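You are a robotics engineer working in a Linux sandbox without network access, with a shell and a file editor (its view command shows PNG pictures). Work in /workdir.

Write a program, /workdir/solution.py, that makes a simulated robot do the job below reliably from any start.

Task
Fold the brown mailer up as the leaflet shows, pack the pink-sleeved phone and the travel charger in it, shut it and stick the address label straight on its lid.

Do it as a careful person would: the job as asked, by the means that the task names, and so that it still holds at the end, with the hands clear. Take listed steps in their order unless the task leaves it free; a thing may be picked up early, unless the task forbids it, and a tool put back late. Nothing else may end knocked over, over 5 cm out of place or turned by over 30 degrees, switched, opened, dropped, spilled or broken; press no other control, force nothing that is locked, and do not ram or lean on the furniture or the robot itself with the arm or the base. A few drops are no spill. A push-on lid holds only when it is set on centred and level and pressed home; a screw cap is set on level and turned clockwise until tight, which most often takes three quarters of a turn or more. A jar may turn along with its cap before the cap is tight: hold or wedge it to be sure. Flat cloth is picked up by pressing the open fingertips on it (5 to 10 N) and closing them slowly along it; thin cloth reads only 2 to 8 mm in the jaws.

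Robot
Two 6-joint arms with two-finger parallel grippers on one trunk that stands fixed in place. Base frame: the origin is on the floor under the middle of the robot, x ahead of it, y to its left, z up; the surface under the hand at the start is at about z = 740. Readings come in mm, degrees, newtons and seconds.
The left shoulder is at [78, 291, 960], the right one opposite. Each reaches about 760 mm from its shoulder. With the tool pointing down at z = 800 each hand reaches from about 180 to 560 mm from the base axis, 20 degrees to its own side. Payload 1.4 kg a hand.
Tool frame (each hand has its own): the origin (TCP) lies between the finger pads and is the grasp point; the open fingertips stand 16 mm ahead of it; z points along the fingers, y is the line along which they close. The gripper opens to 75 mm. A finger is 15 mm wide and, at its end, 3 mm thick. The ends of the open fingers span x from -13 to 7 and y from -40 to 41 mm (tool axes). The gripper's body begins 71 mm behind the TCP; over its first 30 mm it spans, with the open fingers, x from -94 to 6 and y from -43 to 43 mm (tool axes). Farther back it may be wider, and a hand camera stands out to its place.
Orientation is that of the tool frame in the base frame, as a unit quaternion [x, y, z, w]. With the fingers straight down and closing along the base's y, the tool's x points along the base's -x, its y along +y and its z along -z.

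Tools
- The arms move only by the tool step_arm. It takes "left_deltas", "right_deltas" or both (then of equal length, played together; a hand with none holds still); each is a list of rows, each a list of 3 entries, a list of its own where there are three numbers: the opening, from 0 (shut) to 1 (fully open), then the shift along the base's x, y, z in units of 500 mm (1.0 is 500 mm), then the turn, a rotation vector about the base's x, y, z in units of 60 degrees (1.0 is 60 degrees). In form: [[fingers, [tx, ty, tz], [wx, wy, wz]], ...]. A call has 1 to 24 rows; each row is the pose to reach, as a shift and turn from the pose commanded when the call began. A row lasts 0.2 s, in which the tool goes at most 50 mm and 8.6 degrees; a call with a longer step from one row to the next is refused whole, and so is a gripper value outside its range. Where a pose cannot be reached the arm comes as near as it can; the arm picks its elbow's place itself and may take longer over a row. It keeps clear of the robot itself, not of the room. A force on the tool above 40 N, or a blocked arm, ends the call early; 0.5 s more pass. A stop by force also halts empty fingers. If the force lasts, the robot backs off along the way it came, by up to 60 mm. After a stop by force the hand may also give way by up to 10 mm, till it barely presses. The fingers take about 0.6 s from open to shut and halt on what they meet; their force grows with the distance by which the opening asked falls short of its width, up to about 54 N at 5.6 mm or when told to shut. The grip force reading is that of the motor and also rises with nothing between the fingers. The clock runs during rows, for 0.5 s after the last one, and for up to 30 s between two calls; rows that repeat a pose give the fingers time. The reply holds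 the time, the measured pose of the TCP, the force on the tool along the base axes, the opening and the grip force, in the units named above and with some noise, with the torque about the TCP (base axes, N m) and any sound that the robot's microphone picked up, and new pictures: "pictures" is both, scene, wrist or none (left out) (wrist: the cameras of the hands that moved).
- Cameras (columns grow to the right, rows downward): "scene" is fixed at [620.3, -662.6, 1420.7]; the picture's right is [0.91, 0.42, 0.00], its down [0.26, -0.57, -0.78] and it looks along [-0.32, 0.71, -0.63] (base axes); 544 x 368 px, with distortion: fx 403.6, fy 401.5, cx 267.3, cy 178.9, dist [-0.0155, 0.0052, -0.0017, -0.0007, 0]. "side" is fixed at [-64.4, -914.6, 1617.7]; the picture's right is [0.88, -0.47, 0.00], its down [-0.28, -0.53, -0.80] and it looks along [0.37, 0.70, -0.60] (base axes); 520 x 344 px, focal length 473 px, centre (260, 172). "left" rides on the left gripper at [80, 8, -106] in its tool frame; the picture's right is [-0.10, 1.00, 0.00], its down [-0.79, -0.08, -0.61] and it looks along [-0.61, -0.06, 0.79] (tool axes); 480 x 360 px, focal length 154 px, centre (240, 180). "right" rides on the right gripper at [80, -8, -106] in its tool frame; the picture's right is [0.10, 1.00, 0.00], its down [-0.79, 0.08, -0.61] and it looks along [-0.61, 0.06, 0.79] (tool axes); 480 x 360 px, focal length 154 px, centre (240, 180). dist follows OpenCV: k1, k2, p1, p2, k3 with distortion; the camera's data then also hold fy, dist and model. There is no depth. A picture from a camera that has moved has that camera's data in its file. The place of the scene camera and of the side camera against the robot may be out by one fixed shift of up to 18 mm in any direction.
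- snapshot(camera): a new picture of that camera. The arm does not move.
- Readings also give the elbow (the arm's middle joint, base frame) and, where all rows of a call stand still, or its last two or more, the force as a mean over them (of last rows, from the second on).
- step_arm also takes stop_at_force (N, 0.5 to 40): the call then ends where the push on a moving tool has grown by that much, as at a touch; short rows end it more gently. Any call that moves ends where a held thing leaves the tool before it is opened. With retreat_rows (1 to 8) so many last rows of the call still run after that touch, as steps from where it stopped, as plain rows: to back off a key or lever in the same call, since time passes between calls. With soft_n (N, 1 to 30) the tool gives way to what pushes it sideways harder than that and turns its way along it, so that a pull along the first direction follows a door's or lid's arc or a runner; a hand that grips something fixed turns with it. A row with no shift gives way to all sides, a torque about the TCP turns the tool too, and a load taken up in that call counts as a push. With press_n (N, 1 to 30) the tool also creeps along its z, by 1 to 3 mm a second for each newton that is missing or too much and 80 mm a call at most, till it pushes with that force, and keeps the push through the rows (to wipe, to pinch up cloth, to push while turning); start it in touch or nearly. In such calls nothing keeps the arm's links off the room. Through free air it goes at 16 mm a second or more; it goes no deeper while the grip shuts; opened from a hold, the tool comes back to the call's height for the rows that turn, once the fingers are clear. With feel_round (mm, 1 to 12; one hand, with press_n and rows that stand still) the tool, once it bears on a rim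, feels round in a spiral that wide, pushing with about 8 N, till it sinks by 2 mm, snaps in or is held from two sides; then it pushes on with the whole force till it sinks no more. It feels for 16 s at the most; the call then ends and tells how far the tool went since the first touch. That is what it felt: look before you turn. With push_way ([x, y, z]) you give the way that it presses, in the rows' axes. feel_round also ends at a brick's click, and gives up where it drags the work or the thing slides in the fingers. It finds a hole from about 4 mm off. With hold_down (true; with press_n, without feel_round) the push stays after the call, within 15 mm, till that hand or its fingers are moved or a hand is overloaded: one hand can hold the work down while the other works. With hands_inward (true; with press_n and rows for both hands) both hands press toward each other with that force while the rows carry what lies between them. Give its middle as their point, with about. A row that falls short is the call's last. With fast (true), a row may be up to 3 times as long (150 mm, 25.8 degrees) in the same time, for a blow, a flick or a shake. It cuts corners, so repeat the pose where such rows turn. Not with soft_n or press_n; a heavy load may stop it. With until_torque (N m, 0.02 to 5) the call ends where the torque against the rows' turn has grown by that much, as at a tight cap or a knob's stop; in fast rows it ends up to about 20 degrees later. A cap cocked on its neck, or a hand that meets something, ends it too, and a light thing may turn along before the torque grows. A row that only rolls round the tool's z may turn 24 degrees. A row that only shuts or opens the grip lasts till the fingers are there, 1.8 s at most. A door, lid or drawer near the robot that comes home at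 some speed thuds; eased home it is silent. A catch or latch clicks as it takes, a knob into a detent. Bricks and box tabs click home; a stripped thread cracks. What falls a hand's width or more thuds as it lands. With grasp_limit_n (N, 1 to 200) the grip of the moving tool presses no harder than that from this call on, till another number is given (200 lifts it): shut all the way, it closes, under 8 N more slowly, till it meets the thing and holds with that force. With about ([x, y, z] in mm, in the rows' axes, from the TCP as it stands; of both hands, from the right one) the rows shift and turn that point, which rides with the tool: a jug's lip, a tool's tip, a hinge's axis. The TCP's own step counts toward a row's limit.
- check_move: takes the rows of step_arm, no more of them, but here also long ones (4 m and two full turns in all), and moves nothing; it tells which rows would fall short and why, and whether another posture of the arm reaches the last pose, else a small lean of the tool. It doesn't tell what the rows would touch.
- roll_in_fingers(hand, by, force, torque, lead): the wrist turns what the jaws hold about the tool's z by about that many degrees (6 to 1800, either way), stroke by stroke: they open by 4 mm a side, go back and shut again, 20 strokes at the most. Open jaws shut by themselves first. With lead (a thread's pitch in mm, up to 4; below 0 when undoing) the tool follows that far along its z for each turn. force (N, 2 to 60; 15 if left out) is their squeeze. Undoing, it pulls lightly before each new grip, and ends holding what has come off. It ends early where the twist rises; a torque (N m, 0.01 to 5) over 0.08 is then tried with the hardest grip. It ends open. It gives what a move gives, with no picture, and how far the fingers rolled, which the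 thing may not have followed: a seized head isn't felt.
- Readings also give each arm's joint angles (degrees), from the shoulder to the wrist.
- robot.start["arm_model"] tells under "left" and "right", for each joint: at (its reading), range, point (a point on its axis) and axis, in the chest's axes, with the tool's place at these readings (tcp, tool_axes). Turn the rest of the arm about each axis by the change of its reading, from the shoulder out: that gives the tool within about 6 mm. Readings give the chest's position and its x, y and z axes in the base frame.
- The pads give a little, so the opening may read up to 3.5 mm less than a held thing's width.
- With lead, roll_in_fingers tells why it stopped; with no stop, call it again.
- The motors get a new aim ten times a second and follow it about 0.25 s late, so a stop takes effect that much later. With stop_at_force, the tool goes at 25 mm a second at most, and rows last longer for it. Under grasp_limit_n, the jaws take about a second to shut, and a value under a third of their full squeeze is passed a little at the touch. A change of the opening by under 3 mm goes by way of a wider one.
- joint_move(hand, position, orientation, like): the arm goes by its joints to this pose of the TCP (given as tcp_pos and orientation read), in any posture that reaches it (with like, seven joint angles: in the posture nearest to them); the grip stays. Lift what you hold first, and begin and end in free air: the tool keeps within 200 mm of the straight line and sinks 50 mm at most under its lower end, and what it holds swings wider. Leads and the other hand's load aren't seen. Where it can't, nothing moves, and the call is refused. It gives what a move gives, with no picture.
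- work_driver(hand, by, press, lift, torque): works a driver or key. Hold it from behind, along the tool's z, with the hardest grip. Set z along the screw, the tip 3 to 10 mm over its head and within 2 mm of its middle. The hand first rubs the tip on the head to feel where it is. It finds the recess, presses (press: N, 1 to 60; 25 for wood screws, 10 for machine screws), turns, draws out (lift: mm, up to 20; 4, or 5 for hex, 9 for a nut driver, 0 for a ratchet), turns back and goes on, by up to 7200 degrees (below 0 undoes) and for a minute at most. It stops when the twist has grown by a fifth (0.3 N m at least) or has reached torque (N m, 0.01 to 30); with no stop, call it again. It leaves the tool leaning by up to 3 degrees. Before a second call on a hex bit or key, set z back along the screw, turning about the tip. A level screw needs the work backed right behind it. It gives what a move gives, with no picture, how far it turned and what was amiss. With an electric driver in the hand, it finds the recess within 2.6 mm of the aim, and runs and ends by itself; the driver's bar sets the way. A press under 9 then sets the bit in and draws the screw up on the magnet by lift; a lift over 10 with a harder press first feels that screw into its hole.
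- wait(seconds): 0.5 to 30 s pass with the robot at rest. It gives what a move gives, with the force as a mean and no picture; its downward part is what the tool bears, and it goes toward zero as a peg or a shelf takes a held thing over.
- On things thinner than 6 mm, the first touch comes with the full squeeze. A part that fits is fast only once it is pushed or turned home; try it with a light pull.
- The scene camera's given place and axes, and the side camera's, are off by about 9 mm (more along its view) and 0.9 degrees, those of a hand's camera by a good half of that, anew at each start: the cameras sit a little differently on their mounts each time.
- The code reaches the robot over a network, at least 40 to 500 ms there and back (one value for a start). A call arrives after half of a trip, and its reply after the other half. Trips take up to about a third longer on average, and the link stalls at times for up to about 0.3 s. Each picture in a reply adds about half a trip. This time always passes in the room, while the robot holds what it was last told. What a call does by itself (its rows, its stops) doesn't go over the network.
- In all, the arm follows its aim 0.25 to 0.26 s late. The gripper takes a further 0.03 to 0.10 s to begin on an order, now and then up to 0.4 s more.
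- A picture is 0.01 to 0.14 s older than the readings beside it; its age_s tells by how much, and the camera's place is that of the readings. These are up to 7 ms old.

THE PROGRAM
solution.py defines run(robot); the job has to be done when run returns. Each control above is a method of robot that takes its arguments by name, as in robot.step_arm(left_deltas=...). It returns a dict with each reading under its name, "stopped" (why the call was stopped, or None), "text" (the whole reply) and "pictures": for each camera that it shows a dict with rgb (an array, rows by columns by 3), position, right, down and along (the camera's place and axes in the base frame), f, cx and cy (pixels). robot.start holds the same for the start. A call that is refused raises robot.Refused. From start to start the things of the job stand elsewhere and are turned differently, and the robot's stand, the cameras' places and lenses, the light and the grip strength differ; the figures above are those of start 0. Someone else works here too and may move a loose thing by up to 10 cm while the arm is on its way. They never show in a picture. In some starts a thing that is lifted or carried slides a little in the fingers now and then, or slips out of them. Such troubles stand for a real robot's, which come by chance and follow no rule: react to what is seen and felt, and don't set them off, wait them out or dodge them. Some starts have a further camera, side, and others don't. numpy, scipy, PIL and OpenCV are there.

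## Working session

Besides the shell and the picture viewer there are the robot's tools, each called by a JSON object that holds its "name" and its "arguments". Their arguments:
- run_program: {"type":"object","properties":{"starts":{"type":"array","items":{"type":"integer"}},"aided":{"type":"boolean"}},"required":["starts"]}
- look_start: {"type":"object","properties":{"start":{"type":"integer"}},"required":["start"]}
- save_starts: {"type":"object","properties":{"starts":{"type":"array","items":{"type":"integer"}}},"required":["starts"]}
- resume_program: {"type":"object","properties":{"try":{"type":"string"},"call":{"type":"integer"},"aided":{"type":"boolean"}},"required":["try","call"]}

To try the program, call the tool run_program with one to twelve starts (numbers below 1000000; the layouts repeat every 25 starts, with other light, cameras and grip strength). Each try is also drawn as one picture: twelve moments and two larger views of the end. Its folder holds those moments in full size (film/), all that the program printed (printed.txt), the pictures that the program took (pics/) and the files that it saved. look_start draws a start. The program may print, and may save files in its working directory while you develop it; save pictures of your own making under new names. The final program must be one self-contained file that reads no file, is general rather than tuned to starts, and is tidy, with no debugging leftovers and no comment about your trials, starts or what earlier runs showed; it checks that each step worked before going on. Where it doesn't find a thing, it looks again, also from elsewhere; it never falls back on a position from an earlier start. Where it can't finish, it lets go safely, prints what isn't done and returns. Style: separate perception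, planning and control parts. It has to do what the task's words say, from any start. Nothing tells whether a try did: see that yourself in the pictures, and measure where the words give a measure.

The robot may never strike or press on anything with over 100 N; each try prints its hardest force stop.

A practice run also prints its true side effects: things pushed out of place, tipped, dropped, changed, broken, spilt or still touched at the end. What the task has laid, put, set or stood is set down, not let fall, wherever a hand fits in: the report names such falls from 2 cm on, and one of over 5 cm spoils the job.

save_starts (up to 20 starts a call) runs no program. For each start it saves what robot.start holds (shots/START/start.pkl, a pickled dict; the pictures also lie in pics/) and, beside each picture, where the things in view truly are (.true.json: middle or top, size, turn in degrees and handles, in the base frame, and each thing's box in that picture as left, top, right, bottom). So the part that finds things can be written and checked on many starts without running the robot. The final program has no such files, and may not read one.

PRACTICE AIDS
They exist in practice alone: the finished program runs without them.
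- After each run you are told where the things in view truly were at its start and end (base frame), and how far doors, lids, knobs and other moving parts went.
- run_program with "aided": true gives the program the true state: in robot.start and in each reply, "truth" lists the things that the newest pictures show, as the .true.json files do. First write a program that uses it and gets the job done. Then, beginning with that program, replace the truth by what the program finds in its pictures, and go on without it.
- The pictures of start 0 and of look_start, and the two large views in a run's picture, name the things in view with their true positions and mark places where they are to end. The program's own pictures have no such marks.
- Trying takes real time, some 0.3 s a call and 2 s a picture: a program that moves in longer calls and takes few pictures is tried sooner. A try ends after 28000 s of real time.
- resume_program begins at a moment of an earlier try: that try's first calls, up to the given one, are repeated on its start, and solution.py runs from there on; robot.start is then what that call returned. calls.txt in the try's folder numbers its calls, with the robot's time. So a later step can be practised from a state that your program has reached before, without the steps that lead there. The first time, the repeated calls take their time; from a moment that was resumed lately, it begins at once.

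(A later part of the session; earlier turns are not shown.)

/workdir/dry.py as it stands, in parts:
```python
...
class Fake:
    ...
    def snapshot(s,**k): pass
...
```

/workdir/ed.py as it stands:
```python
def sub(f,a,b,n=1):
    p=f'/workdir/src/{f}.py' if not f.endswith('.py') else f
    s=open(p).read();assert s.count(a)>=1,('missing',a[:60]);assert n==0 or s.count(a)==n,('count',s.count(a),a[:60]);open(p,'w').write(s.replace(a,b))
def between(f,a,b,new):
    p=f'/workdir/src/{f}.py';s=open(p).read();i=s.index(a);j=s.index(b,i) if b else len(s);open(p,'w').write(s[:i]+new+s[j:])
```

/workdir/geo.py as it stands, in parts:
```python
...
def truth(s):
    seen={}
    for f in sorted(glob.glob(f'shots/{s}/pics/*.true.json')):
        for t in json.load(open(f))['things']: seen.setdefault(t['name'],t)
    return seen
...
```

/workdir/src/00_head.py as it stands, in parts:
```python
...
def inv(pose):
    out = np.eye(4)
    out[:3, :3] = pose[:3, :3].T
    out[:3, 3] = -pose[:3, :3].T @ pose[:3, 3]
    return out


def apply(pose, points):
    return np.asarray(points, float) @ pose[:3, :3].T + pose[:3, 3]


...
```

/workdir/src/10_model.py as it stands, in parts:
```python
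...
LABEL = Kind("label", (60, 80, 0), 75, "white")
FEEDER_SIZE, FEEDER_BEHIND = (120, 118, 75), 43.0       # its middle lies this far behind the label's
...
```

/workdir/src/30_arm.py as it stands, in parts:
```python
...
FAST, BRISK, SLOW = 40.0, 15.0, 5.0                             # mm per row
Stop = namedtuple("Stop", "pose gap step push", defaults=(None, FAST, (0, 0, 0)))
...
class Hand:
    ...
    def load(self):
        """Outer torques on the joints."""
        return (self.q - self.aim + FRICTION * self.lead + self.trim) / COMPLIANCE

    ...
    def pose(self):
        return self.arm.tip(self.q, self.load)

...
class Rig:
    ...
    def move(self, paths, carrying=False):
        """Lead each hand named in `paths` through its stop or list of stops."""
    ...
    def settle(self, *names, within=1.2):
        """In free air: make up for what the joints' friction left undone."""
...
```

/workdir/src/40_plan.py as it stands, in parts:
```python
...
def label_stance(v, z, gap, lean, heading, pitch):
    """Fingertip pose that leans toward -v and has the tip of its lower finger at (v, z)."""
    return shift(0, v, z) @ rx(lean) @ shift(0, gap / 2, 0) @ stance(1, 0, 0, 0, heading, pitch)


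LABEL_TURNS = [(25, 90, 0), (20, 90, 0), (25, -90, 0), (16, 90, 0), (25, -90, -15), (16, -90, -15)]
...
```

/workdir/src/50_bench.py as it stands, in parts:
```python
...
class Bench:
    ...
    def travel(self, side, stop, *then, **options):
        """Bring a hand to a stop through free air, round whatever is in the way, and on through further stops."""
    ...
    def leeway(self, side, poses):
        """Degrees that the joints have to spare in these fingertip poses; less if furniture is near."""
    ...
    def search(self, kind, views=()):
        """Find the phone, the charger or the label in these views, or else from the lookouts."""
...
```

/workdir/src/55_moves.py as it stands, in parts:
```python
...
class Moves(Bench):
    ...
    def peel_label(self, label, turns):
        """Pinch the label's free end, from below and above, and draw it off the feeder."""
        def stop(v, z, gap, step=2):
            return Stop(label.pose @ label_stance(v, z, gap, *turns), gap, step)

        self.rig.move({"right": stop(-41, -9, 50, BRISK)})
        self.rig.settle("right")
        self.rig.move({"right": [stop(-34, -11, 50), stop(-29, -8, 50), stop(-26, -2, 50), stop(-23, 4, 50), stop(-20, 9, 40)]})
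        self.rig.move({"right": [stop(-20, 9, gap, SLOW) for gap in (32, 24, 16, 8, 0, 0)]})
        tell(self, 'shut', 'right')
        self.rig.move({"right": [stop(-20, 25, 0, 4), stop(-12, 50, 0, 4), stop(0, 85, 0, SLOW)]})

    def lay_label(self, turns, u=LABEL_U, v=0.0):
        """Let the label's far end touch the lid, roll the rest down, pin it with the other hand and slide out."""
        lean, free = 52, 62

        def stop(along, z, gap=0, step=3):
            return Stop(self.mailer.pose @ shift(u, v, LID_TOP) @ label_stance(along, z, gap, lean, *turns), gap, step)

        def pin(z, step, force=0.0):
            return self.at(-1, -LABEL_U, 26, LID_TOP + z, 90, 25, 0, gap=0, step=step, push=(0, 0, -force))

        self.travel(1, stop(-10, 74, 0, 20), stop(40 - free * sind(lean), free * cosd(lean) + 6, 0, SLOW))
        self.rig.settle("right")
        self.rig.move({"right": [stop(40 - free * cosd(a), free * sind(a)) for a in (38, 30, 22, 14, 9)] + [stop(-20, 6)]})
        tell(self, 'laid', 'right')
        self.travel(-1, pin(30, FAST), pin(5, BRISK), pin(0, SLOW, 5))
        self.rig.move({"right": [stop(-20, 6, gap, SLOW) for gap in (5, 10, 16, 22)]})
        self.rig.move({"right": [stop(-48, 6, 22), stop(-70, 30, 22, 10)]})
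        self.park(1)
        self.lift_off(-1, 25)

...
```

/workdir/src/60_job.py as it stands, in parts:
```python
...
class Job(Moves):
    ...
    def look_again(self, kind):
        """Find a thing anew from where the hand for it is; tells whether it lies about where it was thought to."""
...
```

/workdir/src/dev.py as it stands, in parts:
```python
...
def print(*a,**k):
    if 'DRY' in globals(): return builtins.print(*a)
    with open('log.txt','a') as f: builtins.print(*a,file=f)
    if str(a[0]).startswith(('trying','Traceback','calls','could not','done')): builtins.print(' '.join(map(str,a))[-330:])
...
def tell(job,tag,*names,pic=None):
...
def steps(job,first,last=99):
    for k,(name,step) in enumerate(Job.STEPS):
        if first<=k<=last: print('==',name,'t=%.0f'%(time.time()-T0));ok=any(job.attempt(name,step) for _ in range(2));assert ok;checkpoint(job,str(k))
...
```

```bash
cd /workdir && cat src/dev.py && cat mk.py && cat tb.py && cat src/x31.py src/x39.py
```

```text
import pickle, base64, zlib, time
np.set_printoptions(precision=1,suppress=True,linewidth=200)
QUIET=()
import builtins,sys as _sys
def print(*a,**k):
    if 'DRY' in globals(): return builtins.print(*a)
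    with open('log.txt','a') as f: builtins.print(*a,file=f)
    if str(a[0]).startswith(('trying','Traceback','calls','could not','done')): builtins.print(' '.join(map(str,a))[-330:])
class Spy:
    def __init__(s,robot):
        s.r=robot;s.start=robot.start;s.Refused=robot.Refused;s.log=[];s.truth={};s.n=N0;s.tag='';s.rig=None;s.shown={};s.all=False;s.note('start',{},robot.start)
    def note(s,f,k,o):
        for t in (o.get('truth') or []): s.truth[t['name']]=t;t['n']=s.n
        s.log.append(dict(f=f,n=s.n,tag=s.tag,o=o))
    def __getattr__(s,f):
        def call(**k):
            s.n+=1;o=getattr(s.r,f)(**k);s.note(f,k,o)
            extra=[l for l in o['text'].split('\n') if l and not l.startswith(('stops so','t:','left_','right_','chest','left joints','right joints','truth','picture'))]
            if extra and f!='snapshot': print('  #%d'%s.n,f,' / '.join(extra)[:220])
            return o
        return call
    def box(s):
        b=s.truth['brown mailer'];return [*b['centre'][:2],b['yaw']]
    def angles(s):
        sh=lambda n:''.join(w[0] for w in n.split()[2:]) if n!='brown mailer lid' else 'lid'
        b=s.truth.get('brown mailer',{})
        w='%.0f,%.0f,%.0f %.0f t%s '%(*b['centre'],b['yaw'],b.get('tilt'));old=s.shown.get('box');s.shown['box']=w
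        return (w if w!=old else '')+' '.join('%s=%.0f'%(sh(n),t['now']) for n,t in s.truth.items() if 'now' in t and t.get('n')==s.n and (s.all and abs(t['now'])>2 or abs(t['now']-s.shown.get(n,0))>1.5) and not s.shown.update({n:t['now']}))
def checkpoint(job,name):
    r=job.rig.robot;job.rig.robot=None
    def plain(x):
        if isinstance(x,Kind): return ('@K',x.name)
        if isinstance(x,dict): return {plain(k):plain(v) for k,v in x.items()}
        if isinstance(x,Table): return ('@','Table',dict(x.__dict__,room=np.minimum(x.room,255).astype(np.uint8)))
        if type(x).__module__==Rig.__module__ and hasattr(x,'__dict__') and not isinstance(x,tuple): return ('@',type(x).__name__,plain(x.__dict__))
        return x
    pickle.dump(dict(n=r.n,job=plain(job),truth=r.truth),open(f'cp_{name}.pkl','wb'));job.rig.robot=r
    print('CP',name,r.n)
def restore(spy,state=None):
    def build(x):
        if isinstance(x,dict): return {build(k):build(v) for k,v in x.items()}
        if isinstance(x,tuple) and len(x)==2 and isinstance(x[0],str) and x[0]=='@K': return globals()[x[1].upper()]
        if isinstance(x,tuple) and len(x)==3 and isinstance(x[0],str) and x[0]=='@':
            o=object.__new__(globals()[x[1]]);o.__dict__.update(build(x[2]));return o
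        return x
    d=pickle.loads(state or zlib.decompress(base64.b64decode(STATE)));job=build(d['job']);job.rig.robot=spy;spy.truth=d['truth']
    job.rig.clicks=0;job.locked=set()
    for h in job.rig.hands.values(): h.astray=True;h.grip=0
    if getattr(job,'table',None): job.table.room=job.table.room.astype(np.float32)
    if not hasattr(job,'feeder'): t=spy.truth['label feeder'];job.feeder=on_table(*t['centre'][:2],t['yaw']);job.things={};job.table=None
    return job
def tell(job,tag,*names,pic=None):
    r=job.rig.robot;r.tag=tag
    if QUIET and tag not in QUIET: return
    r.all=bool(pic)
    if pic: [r.snapshot(camera=c) for c in pic.split()]
    B=inv(job.mailer.pose);s=tag
    for h in names:
        H=job.rig[h];s+=f' {h[0]}{apply(B,H.place)} e{B[:3,:3]@(H.place-H.goal[:3,3])} F{B[:3,:3]@H.force} g{H.gap:.0f}'
    x=''
    for sd in ('left','right'):
        o,p,q=[r.truth.get(f'brown mailer {sd} {n}',{}).get('now',0) for n in ('outer wall','wall top','inner wall')]
        if o+p+q>230 and names and names[0]==sd and tag in ('squeezed','light','eased','open','p5','p18'): x+=' TAB u%.2f z%.2f'%(98.2+58.1*cosd(o)+6.8*cosd(o+p)+59*cosd(o+p+q),1.5+58.1*sind(o)+6.8*sind(o+p)+59*sind(o+p+q))
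    print(' '.join(s.replace('[ ','[').split()),'|',r.angles()+x)
    r.log[-1]['tips']={h:(job.rig[h].pose,job.rig[h].gap) for h in HANDS}
NAMES={'front':'front wall','back':'back wall','lid':'lid','tuck':'tuck flap'}
for sd,w in SIDE_HAND.items(): NAMES.update({('front_ear',sd):w+' front ear',('back_ear',sd):w+' back ear',('wing',sd):w+' lid wing',('outer',sd):w+' outer wall',('top',sd):w+' wall top',('inner',sd):w+' inner wall'})
def tell_fit(job,fit):
    r=job.rig.robot;m=fit.model;s='FIT#%d %s in%d sh%.2f fo%.2f '%(r.n,m.place,fit.inliers,fit.share,fit.found);r.log[-1]['fit']=(m.place.copy(),dict(m.folds),job.mailer.place.copy(),dict(job.mailer.folds))
    if r.truth: s+='d%s '%(m.place-r.box())
    for k,a in m.folds.items():
        t=r.truth.get('brown mailer '+NAMES[k],{}).get('now',a)
        if abs(a-t)>4 or abs(a-job.mailer.folds[k])>7: s+='%s=%.0f(%.0f) '%(''.join(w[0] for w in NAMES[k].split()),a,t)
    print(' '.join(s.split()))
def steps(job,first,last=99):
    for k,(name,step) in enumerate(Job.STEPS):
        if first<=k<=last: print('==',name,'t=%.0f'%(time.time()-T0));ok=any(job.attempt(name,step) for _ in range(2));assert ok;checkpoint(job,str(k))
T0=time.time()
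def cheat(job):
    job.mailer.place[:]=job.rig.robot.box()
def sync(job,*hands):
    if 'DRY' in globals(): return
    for h in hands or HANDS: job.rig.anchor(h)
    job.rig.robot.snapshot(camera='scene');cheat(job)
def run(robot):
    global STATE,N0
    if STATES: q=np.r_[np.array(robot.start['left_joint angles'])[JOINTS],np.array(robot.start['right_joint angles'])[JOINTS]];STATE,N0,_=min(STATES,key=lambda s:np.abs(q-s[2]).sum())
    spy=Spy(robot);t=time.time()
    try: experiment(restore(spy) if STATE else Job(spy),spy)
    except Exception:
        import traceback;e=_sys.exc_info();print('Traceback',*[f'{f.name}:{f.lineno}' for f in traceback.extract_tb(e[2])],repr(e[1]))
    pickle.dump(spy.log,open('log.pkl','wb'));print('calls',spy.n,'real %.0f'%(time.time()-t))
import sys,glob,pickle,zlib,base64,re
# mk.py EXP [RUN CP]: build solution.py from the modules, the dev harness and an experiment
src=''.join(open(f).read() for f in sorted(glob.glob('src/[0-9]*.py')))
if sys.argv[1]!='final':
    st=[]
    for a,c in zip(sys.argv[2::2],sys.argv[3::2]):
        r=a.split('_');d=sorted(glob.glob(f'runs/{int(r[0]):03d}_*{"start"+r[1] if r[1:] else ""}'))[0];b=open(f'{d}/cp_{c}.pkl','rb').read();p=pickle.loads(b);print('resume',d[5:],p['n'])
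        st.append((base64.b64encode(zlib.compress(b)).decode(),p['n'],[float(x) for h in ('left','right') for x in p['job'][2]['rig'][2]['hands'][h][2]['q']]))
    src+=open('src/dev.py').read()+f'\nSTATES={st}\nSTATE,N0=STATES[0][:2] if STATES else ("",0)\n'+open(f'src/{sys.argv[1]}.py').read()
else:
    src=''.join(l for l in src.splitlines(True) if not l.rstrip().endswith('#dev') and not l.strip().startswith('tell('))
    src=re.sub(r'\n{4,}','\n\n\n',src)
compile(src,'solution.py','exec');open('solution.py','w').write(src)
import pickle,sys,numpy as np
np.set_printoptions(precision=0,suppress=True)
L=pickle.load(open(f'runs/{int(sys.argv[1]):03d}_start{sys.argv[2]}/log.pkl','rb'));names=sys.argv[5:] or ['brown mailer']
for e in L:
    o=e['o']
    if int(sys.argv[3])<=e['n']<=int(sys.argv[4]) and 'left_tcp_pos' in o and e['f']!='snapshot':
        print(e['n'],e['f'][:4],e['tag'],np.array(o['left_tcp_pos']),np.array(o['left_force']),round(o['left_finger_gap']),np.array(o['right_tcp_pos']),np.array(o['right_force']),round(o['right_finger_gap']),[(np.array(t['centre']),t.get('yaw',t.get('now'))) for t in o.get('truth') or [] if t['name'] in names])
def experiment(job,r):
    steps(job,0 if not STATE else 1)
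def experiment(job,r):
    steps(job,0,0)
    thing=job.things[CHARGER];grasp=next(g for g in grasps(CHARGER,LEANS) if job.can_grasp(thing,g))
    job.travel(-1,Stop(shift(0,0,70)@thing.pose@grasp,OPEN));job.look_again(CHARGER);thing=job.things[CHARGER]
    def cmd(*gaps,dz=0):
        o=r.step_arm(left_deltas=[[g/75,[0,0,dz*((i%2)*2-1 if i<len(gaps)-1 else 0)/500],[0,0,0]] for i,g in enumerate(gaps)])
        return '%.1f/%.0f(%.1fs)'%(o['left_finger_gap'],o['left_grip_force'],o['t']-T[0]),T.__setitem__(0,o['t'])
    T=[0]
    def seq(*calls,**k): print('  '.join(str(c)+'>'+cmd(*c,**k)[0] for c in calls))
    print('free')
    for g in (6,7,7.5,8,8.4,9,10): seq((14,4,4),(g,g))
    for g in (7.5,8): seq((14,4,4),(g,g,g,g),dz=0.5)
    seq((20,20),(19,19),(18,18),(17,17),(16,16),(17,17),(18,18))
    job.rig.move({'left':[Stop(shift(0,0,24)@thing.pose@grasp,OPEN,BRISK),Stop(thing.pose@grasp,None,SLOW),Stop(thing.pose@grasp,45,SLOW)]})
    print('object');seq((45,45),(0,0,0),(45,45))
    w=28.5
    for rep in range(2):
        for g in (7,7.5,8,8.4,9,9.5): seq((14+w,4+w,4+w),(g+w,g+w))
    for g in (7,7.5,8,8.4,9,9.5): seq((14+w,4+w,4+w),(g+w,)*6,dz=0.5)
    print('from shut')
    for g in (7,7.5,8,8.4,7,7.5,8,8.4): seq((14+w,w,w),(g+w,g+w))
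    print('from open')
    for g in (7,7.5,8,8.4,7,7.5,8,8.4): seq((16+w,16+w),(g+w,g+w))
    print('small')
    seq((14+w,4+w,4+w),(5+w,)*2,(6+w,)*2,(7+w,)*2,(8+w,)*2,(7+w,)*2,(6+w,)*2)
    seq((60,60))
```

```bash
cd /workdir && python3 - <<'E'
import pickle,numpy as np
L=pickle.load(open('runs/082_start45/log.pkl','rb'))
for e in L:
    if 412<=e['n']<=440:
        o=e['o']
        print(e['n'],e['f'],e['tag'],np.round(o.get('right_tcp_pos',[]),1),o.get('right_finger_gap'),o.get('right_grip_force'),o.get('right_force'),[ {k:v for k,v in t.items() if k not in('name','box','n')} for t in o.get('truth') or [] if t['name']=='address label'], [l for l in o['text'].split('\n') if 'heard' in l or 'stop' in l])
E
ls runs/082_start45/pics | tr '\n' ' ' | cut -c1-3000; sed -n 410,430p runs/082_start45/calls.txt | cut -c1-200
```

```text
412 step_arm home [ 356.6 -190.7  905.8] 0.2 42.2 [0.7, 0.5, 1.0] [{'centre': [415.0, -404.0, 815.0], 'size': [60.0, 80.0, 0.0], 'yaw': -89.0, 'tilt': 0, 'foot_top_z': [814.0, 816.0]}] []
413 snapshot home [] None None None [{'centre': [415.0, -404.0, 815.0], 'size': [60.0, 80.0, 0.0], 'yaw': -89.0, 'tilt': 0, 'foot_top_z': [814.0, 816.0]}] []
414 snapshot home [] None None None [{'centre': [415.0, -404.0, 815.0], 'size': [60.0, 80.0, 0.0], 'yaw': -89.0, 'tilt': 0, 'foot_top_z': [814.0, 816.0]}] []
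415 step_arm home [ 335.1 -207.9  998.1] 74.9 0.0 [0.6, 0.3, -0.9] [{'centre': [415.0, -404.0, 815.0], 'size': [60.0, 80.0, 0.0], 'yaw': -89.0, 'tilt': 0, 'foot_top_z': [814.0, 816.0]}] []
416 snapshot home [] None None None [{'centre': [415.0, -404.0, 815.0], 'size': [60.0, 80.0, 0.0], 'yaw': -89.0, 'tilt': 0, 'foot_top_z': [814.0, 816.0]}] []
417 step_arm home [ 377.2 -394.1  876.6] 50.4 0.1 [-0.4, 1.3, -0.5] [{'centre': [415.0, -404.0, 815.0], 'size': [60.0, 80.0, 0.0], 'yaw': -89.0, 'tilt': 0, 'foot_top_z': [814.0, 816.0]}] []
418 snapshot home [] None None None [{'centre': [415.0, -404.0, 815.0], 'size': [60.0, 80.0, 0.0], 'yaw': -89.0, 'tilt': 0, 'foot_top_z': [814.0, 816.0]}] []
419 step_arm home [ 390.8 -396.2  823.3] 50.4 0.1 [-0.7, 0.6, -0.2] [{'centre': [415.0, -404.0, 815.0], 'size': [60.0, 80.0, 0.0], 'yaw': -89.0, 'tilt': 0, 'foot_top_z': [814.0, 816.0]}] []
420 step_arm home [ 393.5 -398.5  827.8] 50.4 0.1 [1.5, -0.8, -1.7] [{'centre': [415.0, -404.0, 815.0], 'size': [60.0, 80.0, 0.0], 'yaw': -89.0, 'tilt': 0, 'foot_top_z': [814.0, 816.0]}] []
421 step_arm home [ 409.9 -398.6  845.1] 40.4 0.1 [1.0, 0.8, -1.2] [{'centre': [423.0, -405.0, 829.0], 'size': [60.0, 80.0, 0.0], 'yaw': -90.0, 'tilt': 17, 'foot_top_z': [815.0, 842.0]}] []
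422 step_arm home [ 390.2 -397.7  834.8] 0.1 42.0 [0.4, -0.4, 0.4] [{'centre': [441.0, -405.0, 815.0], 'size': [60.0, 80.0, 0.0], 'yaw': -87.0, 'tilt': 0, 'foot_top_z': [815.0, 815.0]}] []
423 step_arm shut [ 410.9 -398.1  912.1] 0.1 42.4 [-1.5, -0.2, -1.4] [{'centre': [441.0, -405.0, 815.0], 'size': [60.0, 80.0, 0.0], 'yaw': -87.0, 'tilt': 0, 'foot_top_z': [815.0, 815.0]}] []
424 snapshot shut [] None None None [{'centre': [441.0, -405.0, 815.0], 'size': [60.0, 80.0, 0.0], 'yaw': -87.0, 'tilt': 0, 'foot_top_z': [815.0, 815.0]}] []
425 step_arm shut [ 337.  -206.3  992.9] 74.8 0.0 [-0.9, -1.2, 0.7] [{'centre': [441.0, -405.0, 815.0], 'size': [60.0, 80.0, 0.0], 'yaw': -87.0, 'tilt': 0, 'foot_top_z': [815.0, 815.0]}] []
426 snapshot shut [] None None None [{'centre': [441.0, -405.0, 815.0], 'size': [60.0, 80.0, 0.0], 'yaw': -87.0, 'tilt': 0, 'foot_top_z': [815.0, 815.0]}] []
427 step_arm shut [ 401.1 -389.6  880.2] 50.0 0.0 [1.0, -0.6, 0.0] [{'centre': [441.0, -405.0, 815.0], 'size': [60.0, 80.0, 0.0], 'yaw': -87.0, 'tilt': 0, 'foot_top_z': [815.0, 815.0]}] []
428 step_arm shut [ 400.2 -396.5  876.5] 50.0 0.1 [-0.1, -0.4, -0.5] [{'centre': [441.0, -405.0, 815.0], 'size': [60.0, 80.0, 0.0], 'yaw': -87.0, 'tilt': 0, 'foot_top_z': [815.0, 815.0]}] []
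429 snapshot shut [] None None None [{'centre': [441.0, -405.0, 815.0], 'size': [60.0, 80.0, 0.0], 'yaw': -87.0, 'tilt': 0, 'foot_top_z': [815.0, 815.0]}] []
430 step_arm shut [ 414.6 -399.8  824.9] 50.0 0.1 [0.2, 0.0, 0.6] [{'centre': [441.0, -405.0, 815.0], 'size': [60.0, 80.0, 0.0], 'yaw': -87.0, 'tilt': 0, 'foot_top_z': [815.0, 815.0]}] []
431 step_arm shut [ 419.6 -399.4  826.6] 50.0 0.1 [-0.3, -0.3, 0.4] [{'centre': [441.0, -405.0, 815.0], 'size': [60.0, 80.0, 0.0], 'yaw': -87.0, 'tilt': 0, 'foot_top_z': [815.0, 815.0]}] []
432 step_arm shut [ 420.3 -402.2  829.1] 50.0 0.1 [0.7, 0.6, -1.7] [{'centre': [441.0, -405.0, 815.0], 'size': [60.0, 80.0, 0.0], 'yaw': -87.0, 'tilt': 0, 'foot_top_z': [815.0, 815.0]}] []
433 step_arm shut [ 414.8 -401.1  824.6] 50.0 0.1 [0.4, 0.0, 0.6] [{'centre': [441.0, -405.0, 815.0], 'size': [60.0, 80.0, 0.0], 'yaw': -87.0, 'tilt': 0, 'foot_top_z': [815.0, 815.0]}] []
434 step_arm shut [ 425.9 -400.9  841.3] 40.1 0.0 [1.7, -0.9, -0.5] [{'centre': [441.0, -405.0, 815.0], 'size': [60.0, 80.0, 0.0], 'yaw': -87.0, 'tilt': 0, 'foot_top_z': [815.0, 815.0]}] []
435 step_arm shut [ 415.7 -398.3  835.4] 0.0 40.2 [-0.3, -0.4, 0.7] [{'centre': [441.0, -405.0, 815.0], 'size': [60.0, 80.0, 0.0], 'yaw': -87.0, 'tilt': 0, 'foot_top_z': [815.0, 815.0]}] []
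436 step_arm shut [ 436.9 -399.6  911.7] 0.0 40.3 [0.5, 0.5, 0.3] [{'centre': [441.0, -405.0, 815.0], 'size': [60.0, 80.0, 0.0], 'yaw': -87.0, 'tilt': 0, 'foot_top_z': [815.0, 815.0]}] []
437 snapshot shut [] None None None [{'centre': [441.0, -405.0, 815.0], 'size': [60.0, 80.0, 0.0], 'yaw': -87.0, 'tilt': 0, 'foot_top_z': [815.0, 815.0]}] []
438 step_arm shut [ 335.  -206.8  995.8] 74.8 0.1 [-0.3, -0.2, -0.2] [{'centre': [441.0, -405.0, 815.0], 'size': [60.0, 80.0, 0.0], 'yaw': -87.0, 'tilt': 0, 'foot_top_z': [815.0, 815.0]}] []
439 snapshot shut [] None None None [{'centre': [441.0, -405.0, 815.0], 'size': [60.0, 80.0, 0.0], 'yaw': -87.0, 'tilt': 0, 'foot_top_z': [815.0, 815.0]}] []
440 step_arm shut [ 400.2 -391.4  880.6] 50.0 0.1 [0.5, -0.4, 1.5] [{'centre': [441.0, -405.0, 815.0], 'size': [60.0, 80.0, 0.0], 'yaw': -87.0, 'tilt': 0, 'foot_top_z': [815.0, 815.0]}] []
000_left.json 000_left.png 000_right.json 000_right.png 000_scene.json 000_scene.png 000_side.json 000_side.png 002_scene.json 002_scene.png 005_right.json 005_right.png 008_right.json 008_right.png 010_right.json 010_right.png 013_right.json 013_right.png 015_right.json 015_right.png 018_right.json 018_right.png 021_right.json 021_right.png 023_right.json 023_right.png 029_left.json 029_left.png 032_left.json 032_left.png 034_left.json 034_left.png 037_left.json 037_left.png 039_left.json 039_left.png 042_left.json 042_left.png 045_left.json 045_left.png 047_left.json 047_left.png 052_left.json 052_left.png 054_right.json 054_right.png 055_scene.json 055_scene.png 059_left.json 059_left.png 078_left.json 078_left.png 096_left.json 096_left.png 097_right.json 097_right.png 146_left.json 146_left.png 147_right.json 147_right.png 154_left.json 154_left.png 155_right.json 155_right.png 217_left.json 217_left.png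 218_right.json 218_right.png 225_left.json 225_left.png 226_right.json 226_right.png 237_left.json 237_left.png 238_right.json 238_right.png 249_left.json 249_left.png 250_right.json 250_right.png 261_left.json 261_left.png 262_right.json 262_right.png 273_left.json 273_left.png 275_right.json 275_right.png 305_left.json 305_left.png 306_right.json 306_right.png 345_left.json 345_left.png 346_right.json 346_right.png 362_left.json 362_left.png 363_right.json 363_right.png 365_left.json 365_left.png 382_left.json 382_left.png 384_left.json 384_left.png 385_right.json 385_right.png 387_left.json 387_left.png 402_left.json 402_left.png 404_left.json 404_left.png 405_right.json 405_right.png 411_left.json 411_left.png 412_right.json 412_right.png 426_left.json 426_left.png 427_right.json 427_right.png 441_left.json 441_left.png 442_right.json 442_right.png 461_left.json 461_left.png 467_left.json 467_left.png 468_right.json 468_right.png 470_right.json 470_right.png 472_right.json 472_right.png 478_right.json 478_right.png 480_right.json 480_right.png 484_right.json 484_right.png 492_right.json 492_right.png 494_right.json 494_right.png 497_right.json 497_right.png 505_right.json 505_right.png 508_right.json 508_right.png 511_right.json 511_right.png 519_right.json 519_right.png 530_left.json 530_left.png 531_right.json 531_right.png 533_right.json 533_right.png 536_right.json 536_right.png 545_right.json 545_right.png 547_right.json 547_right.png 550_right.json 550_right.png 558_right.json 558_right.png 560_right.json 560_right.png 564_right.json 564_right.png 572_right.json 572_right.png 574_right.json 574_right.png 577_right.json 577_right.png 585_right.json 585_right.png 597_left.json 597_left.png 598_right.json 598_right.png 609_left.json 609_left.png 610_right.json 610_right.png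 612_right.json 612_right.png 615_right.json 615_right.png 621_right.json 621_right.png 623_right.json 623_right.png 626_right.json 626_right.png 635_right.json 635_right.png 637_right.json 637_right.png 640_right.json 640_right.png 648_right.json 648_right.png 650_
410 1099.2 s step_arm
411 1106.7 s step_arm
412 1110.8 s step_arm
413 1111.3 s snapshot
414 1112.0 s snapshot
415 1114.8 s step_arm
416 1115.2 s snapshot
417 1124.2 s step_arm
418 1124.6 s snapshot
419 1126.7 s step_arm
420 1127.9 s step_arm
421 1132.4 s step_arm
422 1134.6 s step_arm
423 1139.5 s step_arm
424 1139.9 s snapshot
425 1146.8 s step_arm
426 1147.2 s snapshot
427 1156.3 s step_arm
428 1157.5 s step_arm
429 1158.0 s snapshot
430 1160.0 s step_arm
```

```bash
cd /workdir && cat src/20_see.py | sed -n 150,404p; cat src/00_head.py | sed -n 1,60p
```

```text
        view = self.view
        self.inside, self.outside, self.cover = view.card, view.backdrop, view.cover(mailer)
        for name, frame in mailer.frames().items():
            panel = PANELS[name]
            outward = panel.normals @ frame[:3, :3].T
            to_camera = unit(view.pose[:3, 3] - apply(frame, panel.points))
            lit_rim = (np.sum(to_camera * outward, -1) > 0) & (outward[:, 2] > 0.5)
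            face = np.sign(to_camera @ frame[:3, 2]) * np.where(lit_rim, -1, 1)
            yield name, panel.points + np.outer(face, (0, 0, CARD / 2)), outward, np.cross(frame[:3, 2], outward)

    def exposed(self, pixels, normals):
        return self.view.sample(self.cover, pixels + 2.2 * normals) < 0.3


class ThingContour(Contour):
    """The rim of a thing's top face, which is brighter than its sides."""

    def rim(self, thing):
        view, pose = self.view, thing.pose
        length, width, height = thing.kind.size
        corners = rectangle(length, width) + (0, 0, height)
        red = cv2.GaussianBlur(view.red, (0, 0), 0.8) + 1
        bright = ramp(red / cv2.dilate(red, np.ones((9, 9))), 0.66, 0.8)
        around = [1 - bright, view.card, view.mat] + [view.pink] * (thing.kind is CHARGER)
        self.inside, self.outside = bright * (view.pale if thing.kind is PHONE else view.white), np.max(around, axis=0)
        for a, b in zip(corners, np.roll(corners, -1, axis=0)):
            along = pose[:3, :3] @ unit(b - a)
            yield "body", np.linspace(a + 7 * unit(b - a), b - 7 * unit(b - a), 20), np.cross(along, (0, 0, 1)), along


class Fit:
    """Adjusts a model's place, its folds and the cameras' poses till the model lies on the pictures.

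    place_slack, fold_slack and each view's slack are the expected errors of the starting values.
    """

    def __init__(self, views, model, place_slack=(5, 5, 2), fold_slack=None, reaches=(20, 12, 7, 4, 3)):
        self.views, self.start = views, model
        self.names = list(fold_slack or {})
        self.poses = [view.pose for view in views]
        self.slack = np.concatenate([place_slack, [fold_slack[n] for n in self.names]] + [v.slack for v in views])
        self.slack = np.maximum(self.slack, 1e-3)
        state = np.zeros(len(self.slack))
        contour = MailerContour if isinstance(model, Mailer) else ThingContour
        for reach in reaches:
            self._adopt(state)
            self.contours = [contour(view, self.model, reach) for view in views]
            state = self._improve(state, max(0.6, reach / 5))
        self._adopt(state)
        gaps = self._gaps(state)
        self.inliers = int(np.sum(np.abs(gaps) < 1.5))
        self.share = self.inliers / max(len(gaps), 1)
        self.found = self.inliers / max(sum(len(c.found) for c in self.contours), 1)
        self.fold_doubt = dict(zip(self.names, self.doubt[3:]))

    def _unpack(self, state):
        model = self.start.copy()
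        model.place += state[:3]
        for name, change in zip(self.names, state[3:]):
            model.folds[name] += change
        errors = state[3 + len(self.names):].reshape(-1, 6)
        return model, [nudge(e, v.pivot) @ pose for e, v, pose in zip(errors, self.views, self.poses)]

    def _adopt(self, state):
        self.model, poses = self._unpack(state)
        for view, pose in zip(self.views, poses):
            view.pose = pose

    def _gaps(self, state):
        model, poses = self._unpack(state)
        frames = model.frames()
        return np.concatenate([c.gaps(frames, pose) for c, pose in zip(self.contours, poses)])

    def _improve(self, state, scale):
        gaps = self._gaps(state)
        slope = np.column_stack([(self._gaps(state + step) - gaps) / 0.05 for step in 0.05 * np.eye(len(state))])
        change = np.zeros(len(state))
        for width in scale * np.array([4, 3, 2, 1.5, 1, 1]):
            weight = 1 / (1 + ((gaps + slope @ change) / width) ** 2) ** 2 / (2.5 * scale) ** 2
            hessian = slope.T @ (slope * weight[:, None]) + np.diag(self.slack ** -2)
            change = -np.linalg.solve(hessian, slope.T @ (weight * gaps) + state / self.slack ** 2)
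        self.covariance = np.linalg.inv(hessian)
        self.doubt = np.sqrt(np.diag(self.covariance))
        return state + change


def hidden(eye, points, frames):
    """Which of the points lie behind a panel."""
    behind = np.zeros(len(points), bool)
    for name, frame in frames.items():
        a, b = apply(inv(frame), eye), apply(inv(frame), points)
        crossing = (a[2] * b[:, 2] < 0) & (np.abs(b[:, 2]) > CARD / 2)
        behind[crossing] |= PANELS[name].covers(a + (b[crossing] - a) * (a[2] / (a[2] - b[crossing, 2:])))
    return behind


def likeness(view, mailer):
    """How well the picture shows the mailer so folded: its edges where they belong, and card nowhere else."""
    frames, eye = mailer.frames(), view.pose[:3, 3]
    points, along = [], []
    for name, frame in frames.items():
        free = PANELS[name].points[:, 1] > 0.1
        points.append(apply(frame, PANELS[name].points[free]))
        along.append(np.cross(frame[:3, 2], PANELS[name].normals[free] @ frame[:3, :3].T))
    points, along = np.vstack(points), np.vstack(along)
    keep = view.sees(points, 4) & ~hidden(eye, points, frames)
    if not keep.any():
        return 0.0
    px = view.project(points[keep])
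    tangent = view.project(points[keep] + along[keep]) - px
    scale = np.linalg.norm(points[keep] - eye, axis=1) / view.focal[0]
    line = px[:, None] + np.arange(-2, 2.1, 1)[:, None] * (unit(tangent)[:, None, ::-1] * (1, -1))
    shade = np.log(view.sample(view.red, line) + 8)
    edges = ramp(np.abs(shade[:, 2:] - shade[:, :-2]).max(1), 0.04, 0.2) - 0.45
    edges *= view.sample(view.card, line).max(1) * np.minimum(np.linalg.norm(tangent, axis=1) * scale, 1)
    area = np.sum(view.cover(mailer) * (view.card - view.backdrop))
    return float(edges.sum() + area * np.sum((eye - mailer.pose[:3, 3]) ** 2) / view.focal[0] ** 2 / 120)


def read_fold(views, mailer, choices):
    """The mailer with that one of these sets of folds which fits the pictures best."""
    return max((mailer.copy(folds) for folds in choices), key=lambda trial: sum(likeness(view, trial) for view in views))


def read_mailer(views, mailer, choices):
    """Fit of the mailer near where it is thought to be, with the best of each list of folds."""
    for _ in range(3):
        slack = {name: 5 for name, angle in mailer.folds.items() if angle and name[0] not in ("top", "inner")}
        fit = Fit(views, mailer, (12, 12, 5), slack)
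        mailer = Mailer(fit.model.place, mailer.folds)
        read = fit.model
        for folds in choices:
            read = read_fold(views, read, [{}] + folds)
        changes = {name: angle for name, angle in read.folds.items() if abs(angle - fit.model.folds[name]) > 9}
        if not changes:
            break
        mailer = mailer.copy(changes)
    return fit


def cells(points):
    """Row and column of points on the table's grid."""
    return np.clip(np.round((np.asarray(points)[..., :2] - GRID[0, 0]) / CELL).astype(int), 0, np.array(GRID.shape[:2]) - 1)


def paint(polygons, mask=None, origin=GRID[0, 0]):
    mask = np.zeros(GRID.shape[:2], np.float32) if mask is None else mask
    for polygon in polygons:
        cv2.fillPoly(mask, [np.round((polygon[:, 1::-1] - origin[::-1]) / CELL * 16).astype(np.int32)], 1, shift=4)
    return mask


def stencil(polygons, yaw, ring=0):
    """Weights that average over these polygons, turned by yaw, less the average over a ring of cells round them."""
    half = int(np.linalg.norm(np.vstack(polygons), axis=1).max() / CELL) + ring + 2
    mask = paint([apply(rz(yaw), p) for p in polygons], np.zeros((2 * half + 1,) * 2, np.float32), np.full(2, -half * CELL))
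    if not ring:
        return mask / mask.sum()
    around = cv2.dilate(mask, cv2.getStructuringElement(cv2.MORPH_ELLIPSE, (2 * ring + 1,) * 2)) - mask
    return mask / mask.sum() - around / around.sum()


def match(layers, yaws, allowed=True):
    """The place (x, y, yaw) at which the layers' stencils cover most of their images, and that score.

    A layer is (image on the table's grid, polygons, width of the ring round them).
    """
    best = (None, -np.inf)
    for yaw in yaws:
        score = sum(cv2.filter2D(image, -1, stencil(polygons, yaw, ring), borderType=cv2.BORDER_CONSTANT)
                    for image, polygons, ring in layers) * allowed
        cell = np.unravel_index(score.argmax(), score.shape)
        if score[cell] > best[1]:
            best = (np.array([*GRID[cell], yaw]), float(score[cell]))
    return best


def find_mailer(view, mailer, yaws=range(-180, 180, 6)):
    """Fit of the mailer, folded as given, wherever it lies in this view, or None."""
    eye = view.pose[:3, 3]
    shadows = [apply(inv(mailer.pose), eye + (outline - eye) * (TABLE_Z - eye[2]) / (outline[:, 2:] - eye[2]))
               for outline in mailer.outlines()]
    place, _ = match([(view.from_above(view.card - view.mat), shadows, 5)], yaws)
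    fit = Fit([view], Mailer(place, mailer.folds), (25, 25, 8), reaches=(12, 7, 4, 3, 3))
    return fit if fit.inliers > 50 and fit.share > 0.7 else None


def align(view, blank, reaches=(24, 16, 10, 6, 4, 3, 3)):
    """Correct a view's pose by the flat blank in it; returns the covariance of that pose, or None."""
    start = view.pose
    if view.name in HANDS:
        view.slack = np.array([10.0] * 3 + [4.0] * 3)
    for tilt in ((0, 0, 0), (5, 0, 0), (-5, 0, 0), (0, 5, 0), (0, -5, 0)):
        view.pose = start @ turn(tilt)
        fit = Fit([view], blank, (0, 0, 0), reaches=reaches)
        if fit.inliers > 70 and fit.share > 0.93 and fit.found > 0.45:
            return fit.covariance[3:, 3:]
    view.pose = start
    return None


def find_thing(view, kind, foot=None):
    """Fit of the phone, the charger or the label on its feeder wherever it lies in this view, or None."""
    height = (foot or kind.foot) + kind.size[2]
    body = [rectangle(*kind.size[:2])]
    if kind is LABEL:
        feeder = [rectangle(20, 100, side * 48, FEEDER_BEHIND) for side in (-1, 1)] + [rectangle(110, 50, 0, 72)]
        layers = [(view.from_above(view.white, height), body, 3), (view.from_above(view.dark, height), feeder, 0)]
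    elif foot:
        inside, around = (view.pale, view.card) if kind is PHONE else (view.white, view.card + view.pink)
        layers = [(view.from_above(inside - around, height), body, 2)]
    else:
        layers = [(view.from_above(getattr(view, kind.colour) - view.mat, height), body, 4)]
    place, score = match(layers, range(-180, 180 if kind is LABEL else 0, 10), GRID[..., 0] < 720)
    fit = Fit([view], Thing(kind, place, foot), (12, 12, 8), reaches=(8, 5, 3, 3))
    fit.score = score #dev
    return fit if score > (0.8 if kind is PHONE else 1.2) and fit.inliers > 50 else None


def shows(view, thing):
    """Whether the view shows a thing's colour where its top would be."""
    length, width, height = thing.kind.size
    points = [(x * length, y * width, height) for x in np.linspace(-0.4, 0.4, 7) for y in np.linspace(-0.1, 0.4, 7)]
    return view.sample(getattr(view, thing.kind.colour), view.project(apply(thing.pose, points))).mean() > 0.45


def find_fingertips(views):
    """Pixels of both open fingertips: the dark spikes that stay put while the scene behind changes."""
    top, left, zoom = 120, 170, 6
    grey = np.median([view.rgb[top:top + 80, left:left + 140].mean(-1) for view in views], axis=0)
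    large = cv2.resize(grey.astype(np.float32), None, fx=zoom, fy=zoom, interpolation=cv2.INTER_CUBIC)
    dark = large < (np.percentile(grey[55:], 8) + np.median(grey[:25])) / 2
    labels = cv2.connectedComponents(dark.astype(np.uint8))[1]
    tips = []
    for half in np.split(labels[-1], 2):
        rows, columns = np.nonzero(labels == np.bincount(half[half > 0], minlength=1).argmax())
        end = rows < rows.min() + 1.5 * zoom
        tips.append(((columns[end].mean() + 0.5) / zoom - 0.5 + left, rows.min() / zoom - 0.5 + top))
    return np.array(tips)


class Table:
    """Where the table is clear: its near and left edges, and each cell's distance from all that must stay put."""

    def __init__(self, views, blank, goods):
        mat = np.max([view.from_above(view.mat) * (np.linalg.norm(GRID - view.pose[:2, 3], axis=-1) < 1.8 * (view.pose[2, 3] - TABLE_Z))
                      for view in views], axis=0) > 0.6
        ahead = mat[:, np.abs(GRID[0, :, 1]) < 280]
        self.edge = float(np.percentile(GRID[ahead.argmax(0), 0, 0], 35))
        beside = mat[np.abs(GRID[:, 0, 0] - self.edge - 90) < 50, ::-1]
        self.left = float(np.median(GRID[0, ::-1, 1][beside.argmax(1)]))
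        loose = cv2.dilate(paint(blank.outlines() + [thing.outline() for thing in goods]), np.ones((9, 9))) > 0
        clear = (mat | loose | (GRID[..., 0] < self.edge + 16)) & (GRID[..., 0] > STAND_FRONT)
        clear = cv2.medianBlur(clear.astype(np.uint8), 5)
        self.room = cv2.distanceTransform(clear, cv2.DIST_L2, 5) * CELL
"""Fold a roll-end mailer, pack a phone and a charger in it, shut it and label it.

Parts: geometry, models of the things, perception, arm control, planning, the job's steps.
Units are mm and degrees. Poses are 4x4 matrices. The mailer's own frame has its origin on the
table under the middle of the base, u toward its right side wall, v toward the lid, z up.
"""
import re
from collections import namedtuple
from contextlib import contextmanager, suppress
from itertools import chain

import cv2
import numpy as np
from scipy.optimize import least_squares
from scipy.spatial.transform import Rotation

# ============================================================================ geometry

TABLE_Z = 740.0
STAND_FRONT = 175.0         # the robot's own stand reaches this far ahead
HANDS = ("left", "right")
SIDE_HAND = {-1: "left", 1: "right"}


def sind(a):
    return np.sin(np.radians(a))


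def cosd(a):
    return np.cos(np.radians(a))


def wrap(angle, period=360.0):
    return (angle + period / 2) % period - period / 2


def unit(v):
    v = np.asarray(v, float)
    return v / np.maximum(np.linalg.norm(v, axis=-1, keepdims=True), 1e-12)


def turn(vector):
    """Pose that turns by a rotation vector."""
    pose = np.eye(4)
    pose[:3, :3] = cv2.Rodrigues(np.radians(np.asarray(vector, float)))[0]
    return pose


def turn_of(pose):
    return np.degrees(cv2.Rodrigues(np.ascontiguousarray(pose[:3, :3]))[0][:, 0])


def rx(a):
    return turn((a, 0, 0))


def ry(a):
    return turn((0, a, 0))
```

```bash
cd /workdir && python3 - <<'E'
import pickle,glob,numpy as np
for d in sorted(glob.glob('runs/07[6-9]_start*')+glob.glob('runs/08*_start*')):
    try: L=pickle.load(open(d+'/log.pkl','rb'))
    except Exception as e: continue
    s=''
    for name in ('label feeder','address label'):
        c=[t['centre'] for e in L for t in e['o'].get('truth') or [] if t['name']==name]
        if name=='label feeder' and c and np.abs(np.array(c)-c[0]).max()>2: s+=' feeder moved %s'%(np.array(c[-1])-c[0])
    if s: print(d,s)
print('done')
E
sed -n 1,127p src/10_model.py | grep -n -B2 -A28 "class Thing"; sed -n 1,60p src/40_plan.py
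```

```text
done
105-
106-
107:class Thing:
108-    """A box-shaped thing that lies level at (x, y, yaw), with its underside `foot` above the table."""
109-
110-    def __init__(self, kind, place, foot=None):
111-        self.kind, self.place, self.folds = kind, np.array(place, float), {}
112-        self.foot = kind.foot if foot is None else foot
113-
114-    def copy(self):
115-        return Thing(self.kind, self.place, self.foot)
116-
117-    @property
118-    def pose(self):
119-        return on_table(*self.place) @ shift(0, 0, self.foot)
120-
121-    def frames(self):
122-        return {"body": self.pose}
123-
124-    def outline(self, margin=0.0):
125-        return apply(self.pose, rectangle(self.kind.size[0] + 2 * margin, self.kind.size[1] + 2 * margin))
126-
127-


# ============================================================================ planning

UPRIGHT = np.array([[0, -1, 0, 0], [-1, 0, 0, 0], [0, 0, -1, 0], [0, 0, 0, 1.0]])
FINGER = 4.0                # half the thickness of the shut fingertips
FACING_ROBOT = -90.0        # the mailer's yaw with its front wall toward the robot
CARRY_HEIGHT = 95.0         # of the fingertips, to take a thing over the walls
SHOULDERS = np.array([(78, 291), (78, -291)])


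def stance(side, u, v, z, heading=0.0, pitch=0.0, roll=0.0, finger=0.0):
    """Fingertip pose in the mailer's frame, given as for its right side and mirrored for the left.

    Upright, the fingers point down and close along u, with the camera toward the front. Roll leans
    the hand outward, pitch leans it to the front, heading turns it so that it looks inward.
    The point given lies `finger` mm from the middle toward the outer finger.
    """
    return (shift(side * u, v, z) @ rz(side * heading) @ rx(pitch) @ ry(side * roll)
            @ shift(-side * finger, 0, 0) @ UPRIGHT)


def label_stance(v, z, gap, lean, heading, pitch):
    """Fingertip pose that leans toward -v and has the tip of its lower finger at (v, z)."""
    return shift(0, v, z) @ rx(lean) @ shift(0, gap / 2, 0) @ stance(1, 0, 0, 0, heading, pitch)


LABEL_TURNS = [(25, 90, 0), (20, 90, 0), (25, -90, 0), (16, 90, 0), (25, -90, -15), (16, -90, -15)]


def turns_of(pose):
    """Heading, pitch and roll (see stance) of a hand turned this way from upright."""
    return Rotation.from_matrix(pose[:3, :3]).as_euler("ZXY", degrees=True)


LOOKOUTS = [(340, 210, 14), (420, 320, 14), (300, 340, 0), (470, 170, 20)]      # x, distance to the side, pitch
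CALIBRATION_STANCES = [        # u, v, z, heading, pitch, roll
    (170, 20, 90, 10, -5, 45), (90, 70, 60, -10, -10, 40), (30, -10, 80, 0, 20, 5), (70, -60, 60, 55, 15, 10),
    (120, -20, 70, 85, -15, -10), (100, -90, 70, 35, 20, 35), (130, -40, 120, -15, 10, 0),
]


def work_line(feeder, room=300, ahead=np.inf):
    """The y at which the mailer is folded: in the middle, but with room for a hand between it and the feeder.

    Only that part of the feeder counts which is less than `ahead` from the robot.
    """
    corners = apply(feeder, rectangle(*FEEDER_SIZE[:2]))
    rim = np.linspace(corners, np.roll(corners, 1, axis=0)).reshape(-1, 3)
    return np.max(rim[rim[:, 0] < ahead, 1] + room, initial=-10)


class Swing:
    """A spot on a panel's outer face (right side of the mailer) as one crease is folded."""

    def __init__(self, panel, x, y, crease, folds=None):
        self.panel, self.spot, self.crease, self.folds = panel, shift(x, y, -CARD / 2), crease, folds or {}

    def frame(self, angle):
        """The spot's frame: y points away from the panel's crease, z the way that it folds."""
```

```bash
cd /workdir && cp -r src src_bak10 && python3 - <<'E'
from ed import *
sub('55_moves','''        self.rig.move({"right": [stop(-20, 9, gap, SLOW) for gap in (32, 24, 16, 8, 0, 0)]})''','''        self.rig.move({"right": [stop(-20, 9, 0), stop(-20, 9, 0)]})''')
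sub('55_moves','''    def lay_label(self''','''    def draw_label(self, label, turns, distance):
        """Draw a label that has slid back on the feeder forward again under a fingertip."""
        def stop(v, z, step=SLOW, force=0.0, drag=0.0):
            return Stop(label.pose @ label_stance(v, z, 0, *turns), 0, step, label.pose[:3, :3] @ (0, -drag, -force))

        self.travel(1, stop(-8, 40, FAST), stop(-8, 7, BRISK))
        self.rig.settle("right")
        self.rig.move({"right": stop(-8, 0, 3, 2.5)})
        tell(self, 'on', 'right')
        self.rig.move({"right": stop(-8 - distance, 0, 3, 2.5, 0.5)})
        tell(self, 'drawn', 'right')
        self.rig.move({"right": [stop(-8 - distance, 0), stop(-8 - distance, 40, BRISK)]})

    def lay_label(self''')
E
cat > src/x40.py <<'E'
def experiment(job,r):
    steps(job,0,0)
    def L(tag):
        t=r.truth['address label'];builtins.print(tag,t['centre'],t['yaw'],t['tilt'],t['foot_top_z'],'g',job.rig['right'].gap,job.rig['right'].grip, 'F',job.rig['right'].force)
    label=job.search(LABEL)
    def reach(turns): return job.leeway(1, [label.pose @ label_stance(v, z, 50, *turns) for v, z in ((-58, 40), (-41, -9), (0, 85))])
    turns = next((turns for turns in LABEL_TURNS if reach(turns) > 7), max(LABEL_TURNS, key=reach))
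    builtins.print(turns);L('start')
    job.travel(1, Stop(label.pose @ label_stance(-58, 40, 50, *turns), 50));job.look_again(LABEL);label=job.things[LABEL]
    def stop(v, z, step=SLOW, force=0.0, drag=0.0):
        return Stop(label.pose @ label_stance(v, z, 0, 5,*turns[1:]), 0, step, label.pose[:3, :3] @ (0, -drag, -force))
    job.travel(1, stop(-5, 40, FAST), stop(-5, 7, BRISK));job.rig.settle('right')
    job.rig.move({"right": stop(-5, 0, 3, 2)});L('on')
    job.rig.move({"right": stop(21, 0, 3, 2,-0.5)});L('pushed');tell(job,'pushed','right')
    job.rig.move({"right": [stop(21, 0), stop(21, 40, BRISK)]});L('off')
    for k in range(3):
        label=job.search(LABEL);slid=apply(inv(job.feeder),label.pose[:3,3])[1]+FEEDER_BEHIND;builtins.print('slid',slid)
        if slid<5: break
        job.draw_label(label,turns,slid);L('drawn')
    job.travel(1, Stop(label.pose @ label_stance(-58, 40, 50, *turns), 50));job.look_again(LABEL);label=job.things[LABEL]
    job.peel_label(label,turns);r.snapshot(camera='right');r.snapshot(camera='scene');L('peeled')
E
python3 mk.py x40
```

```text
(no output)
```

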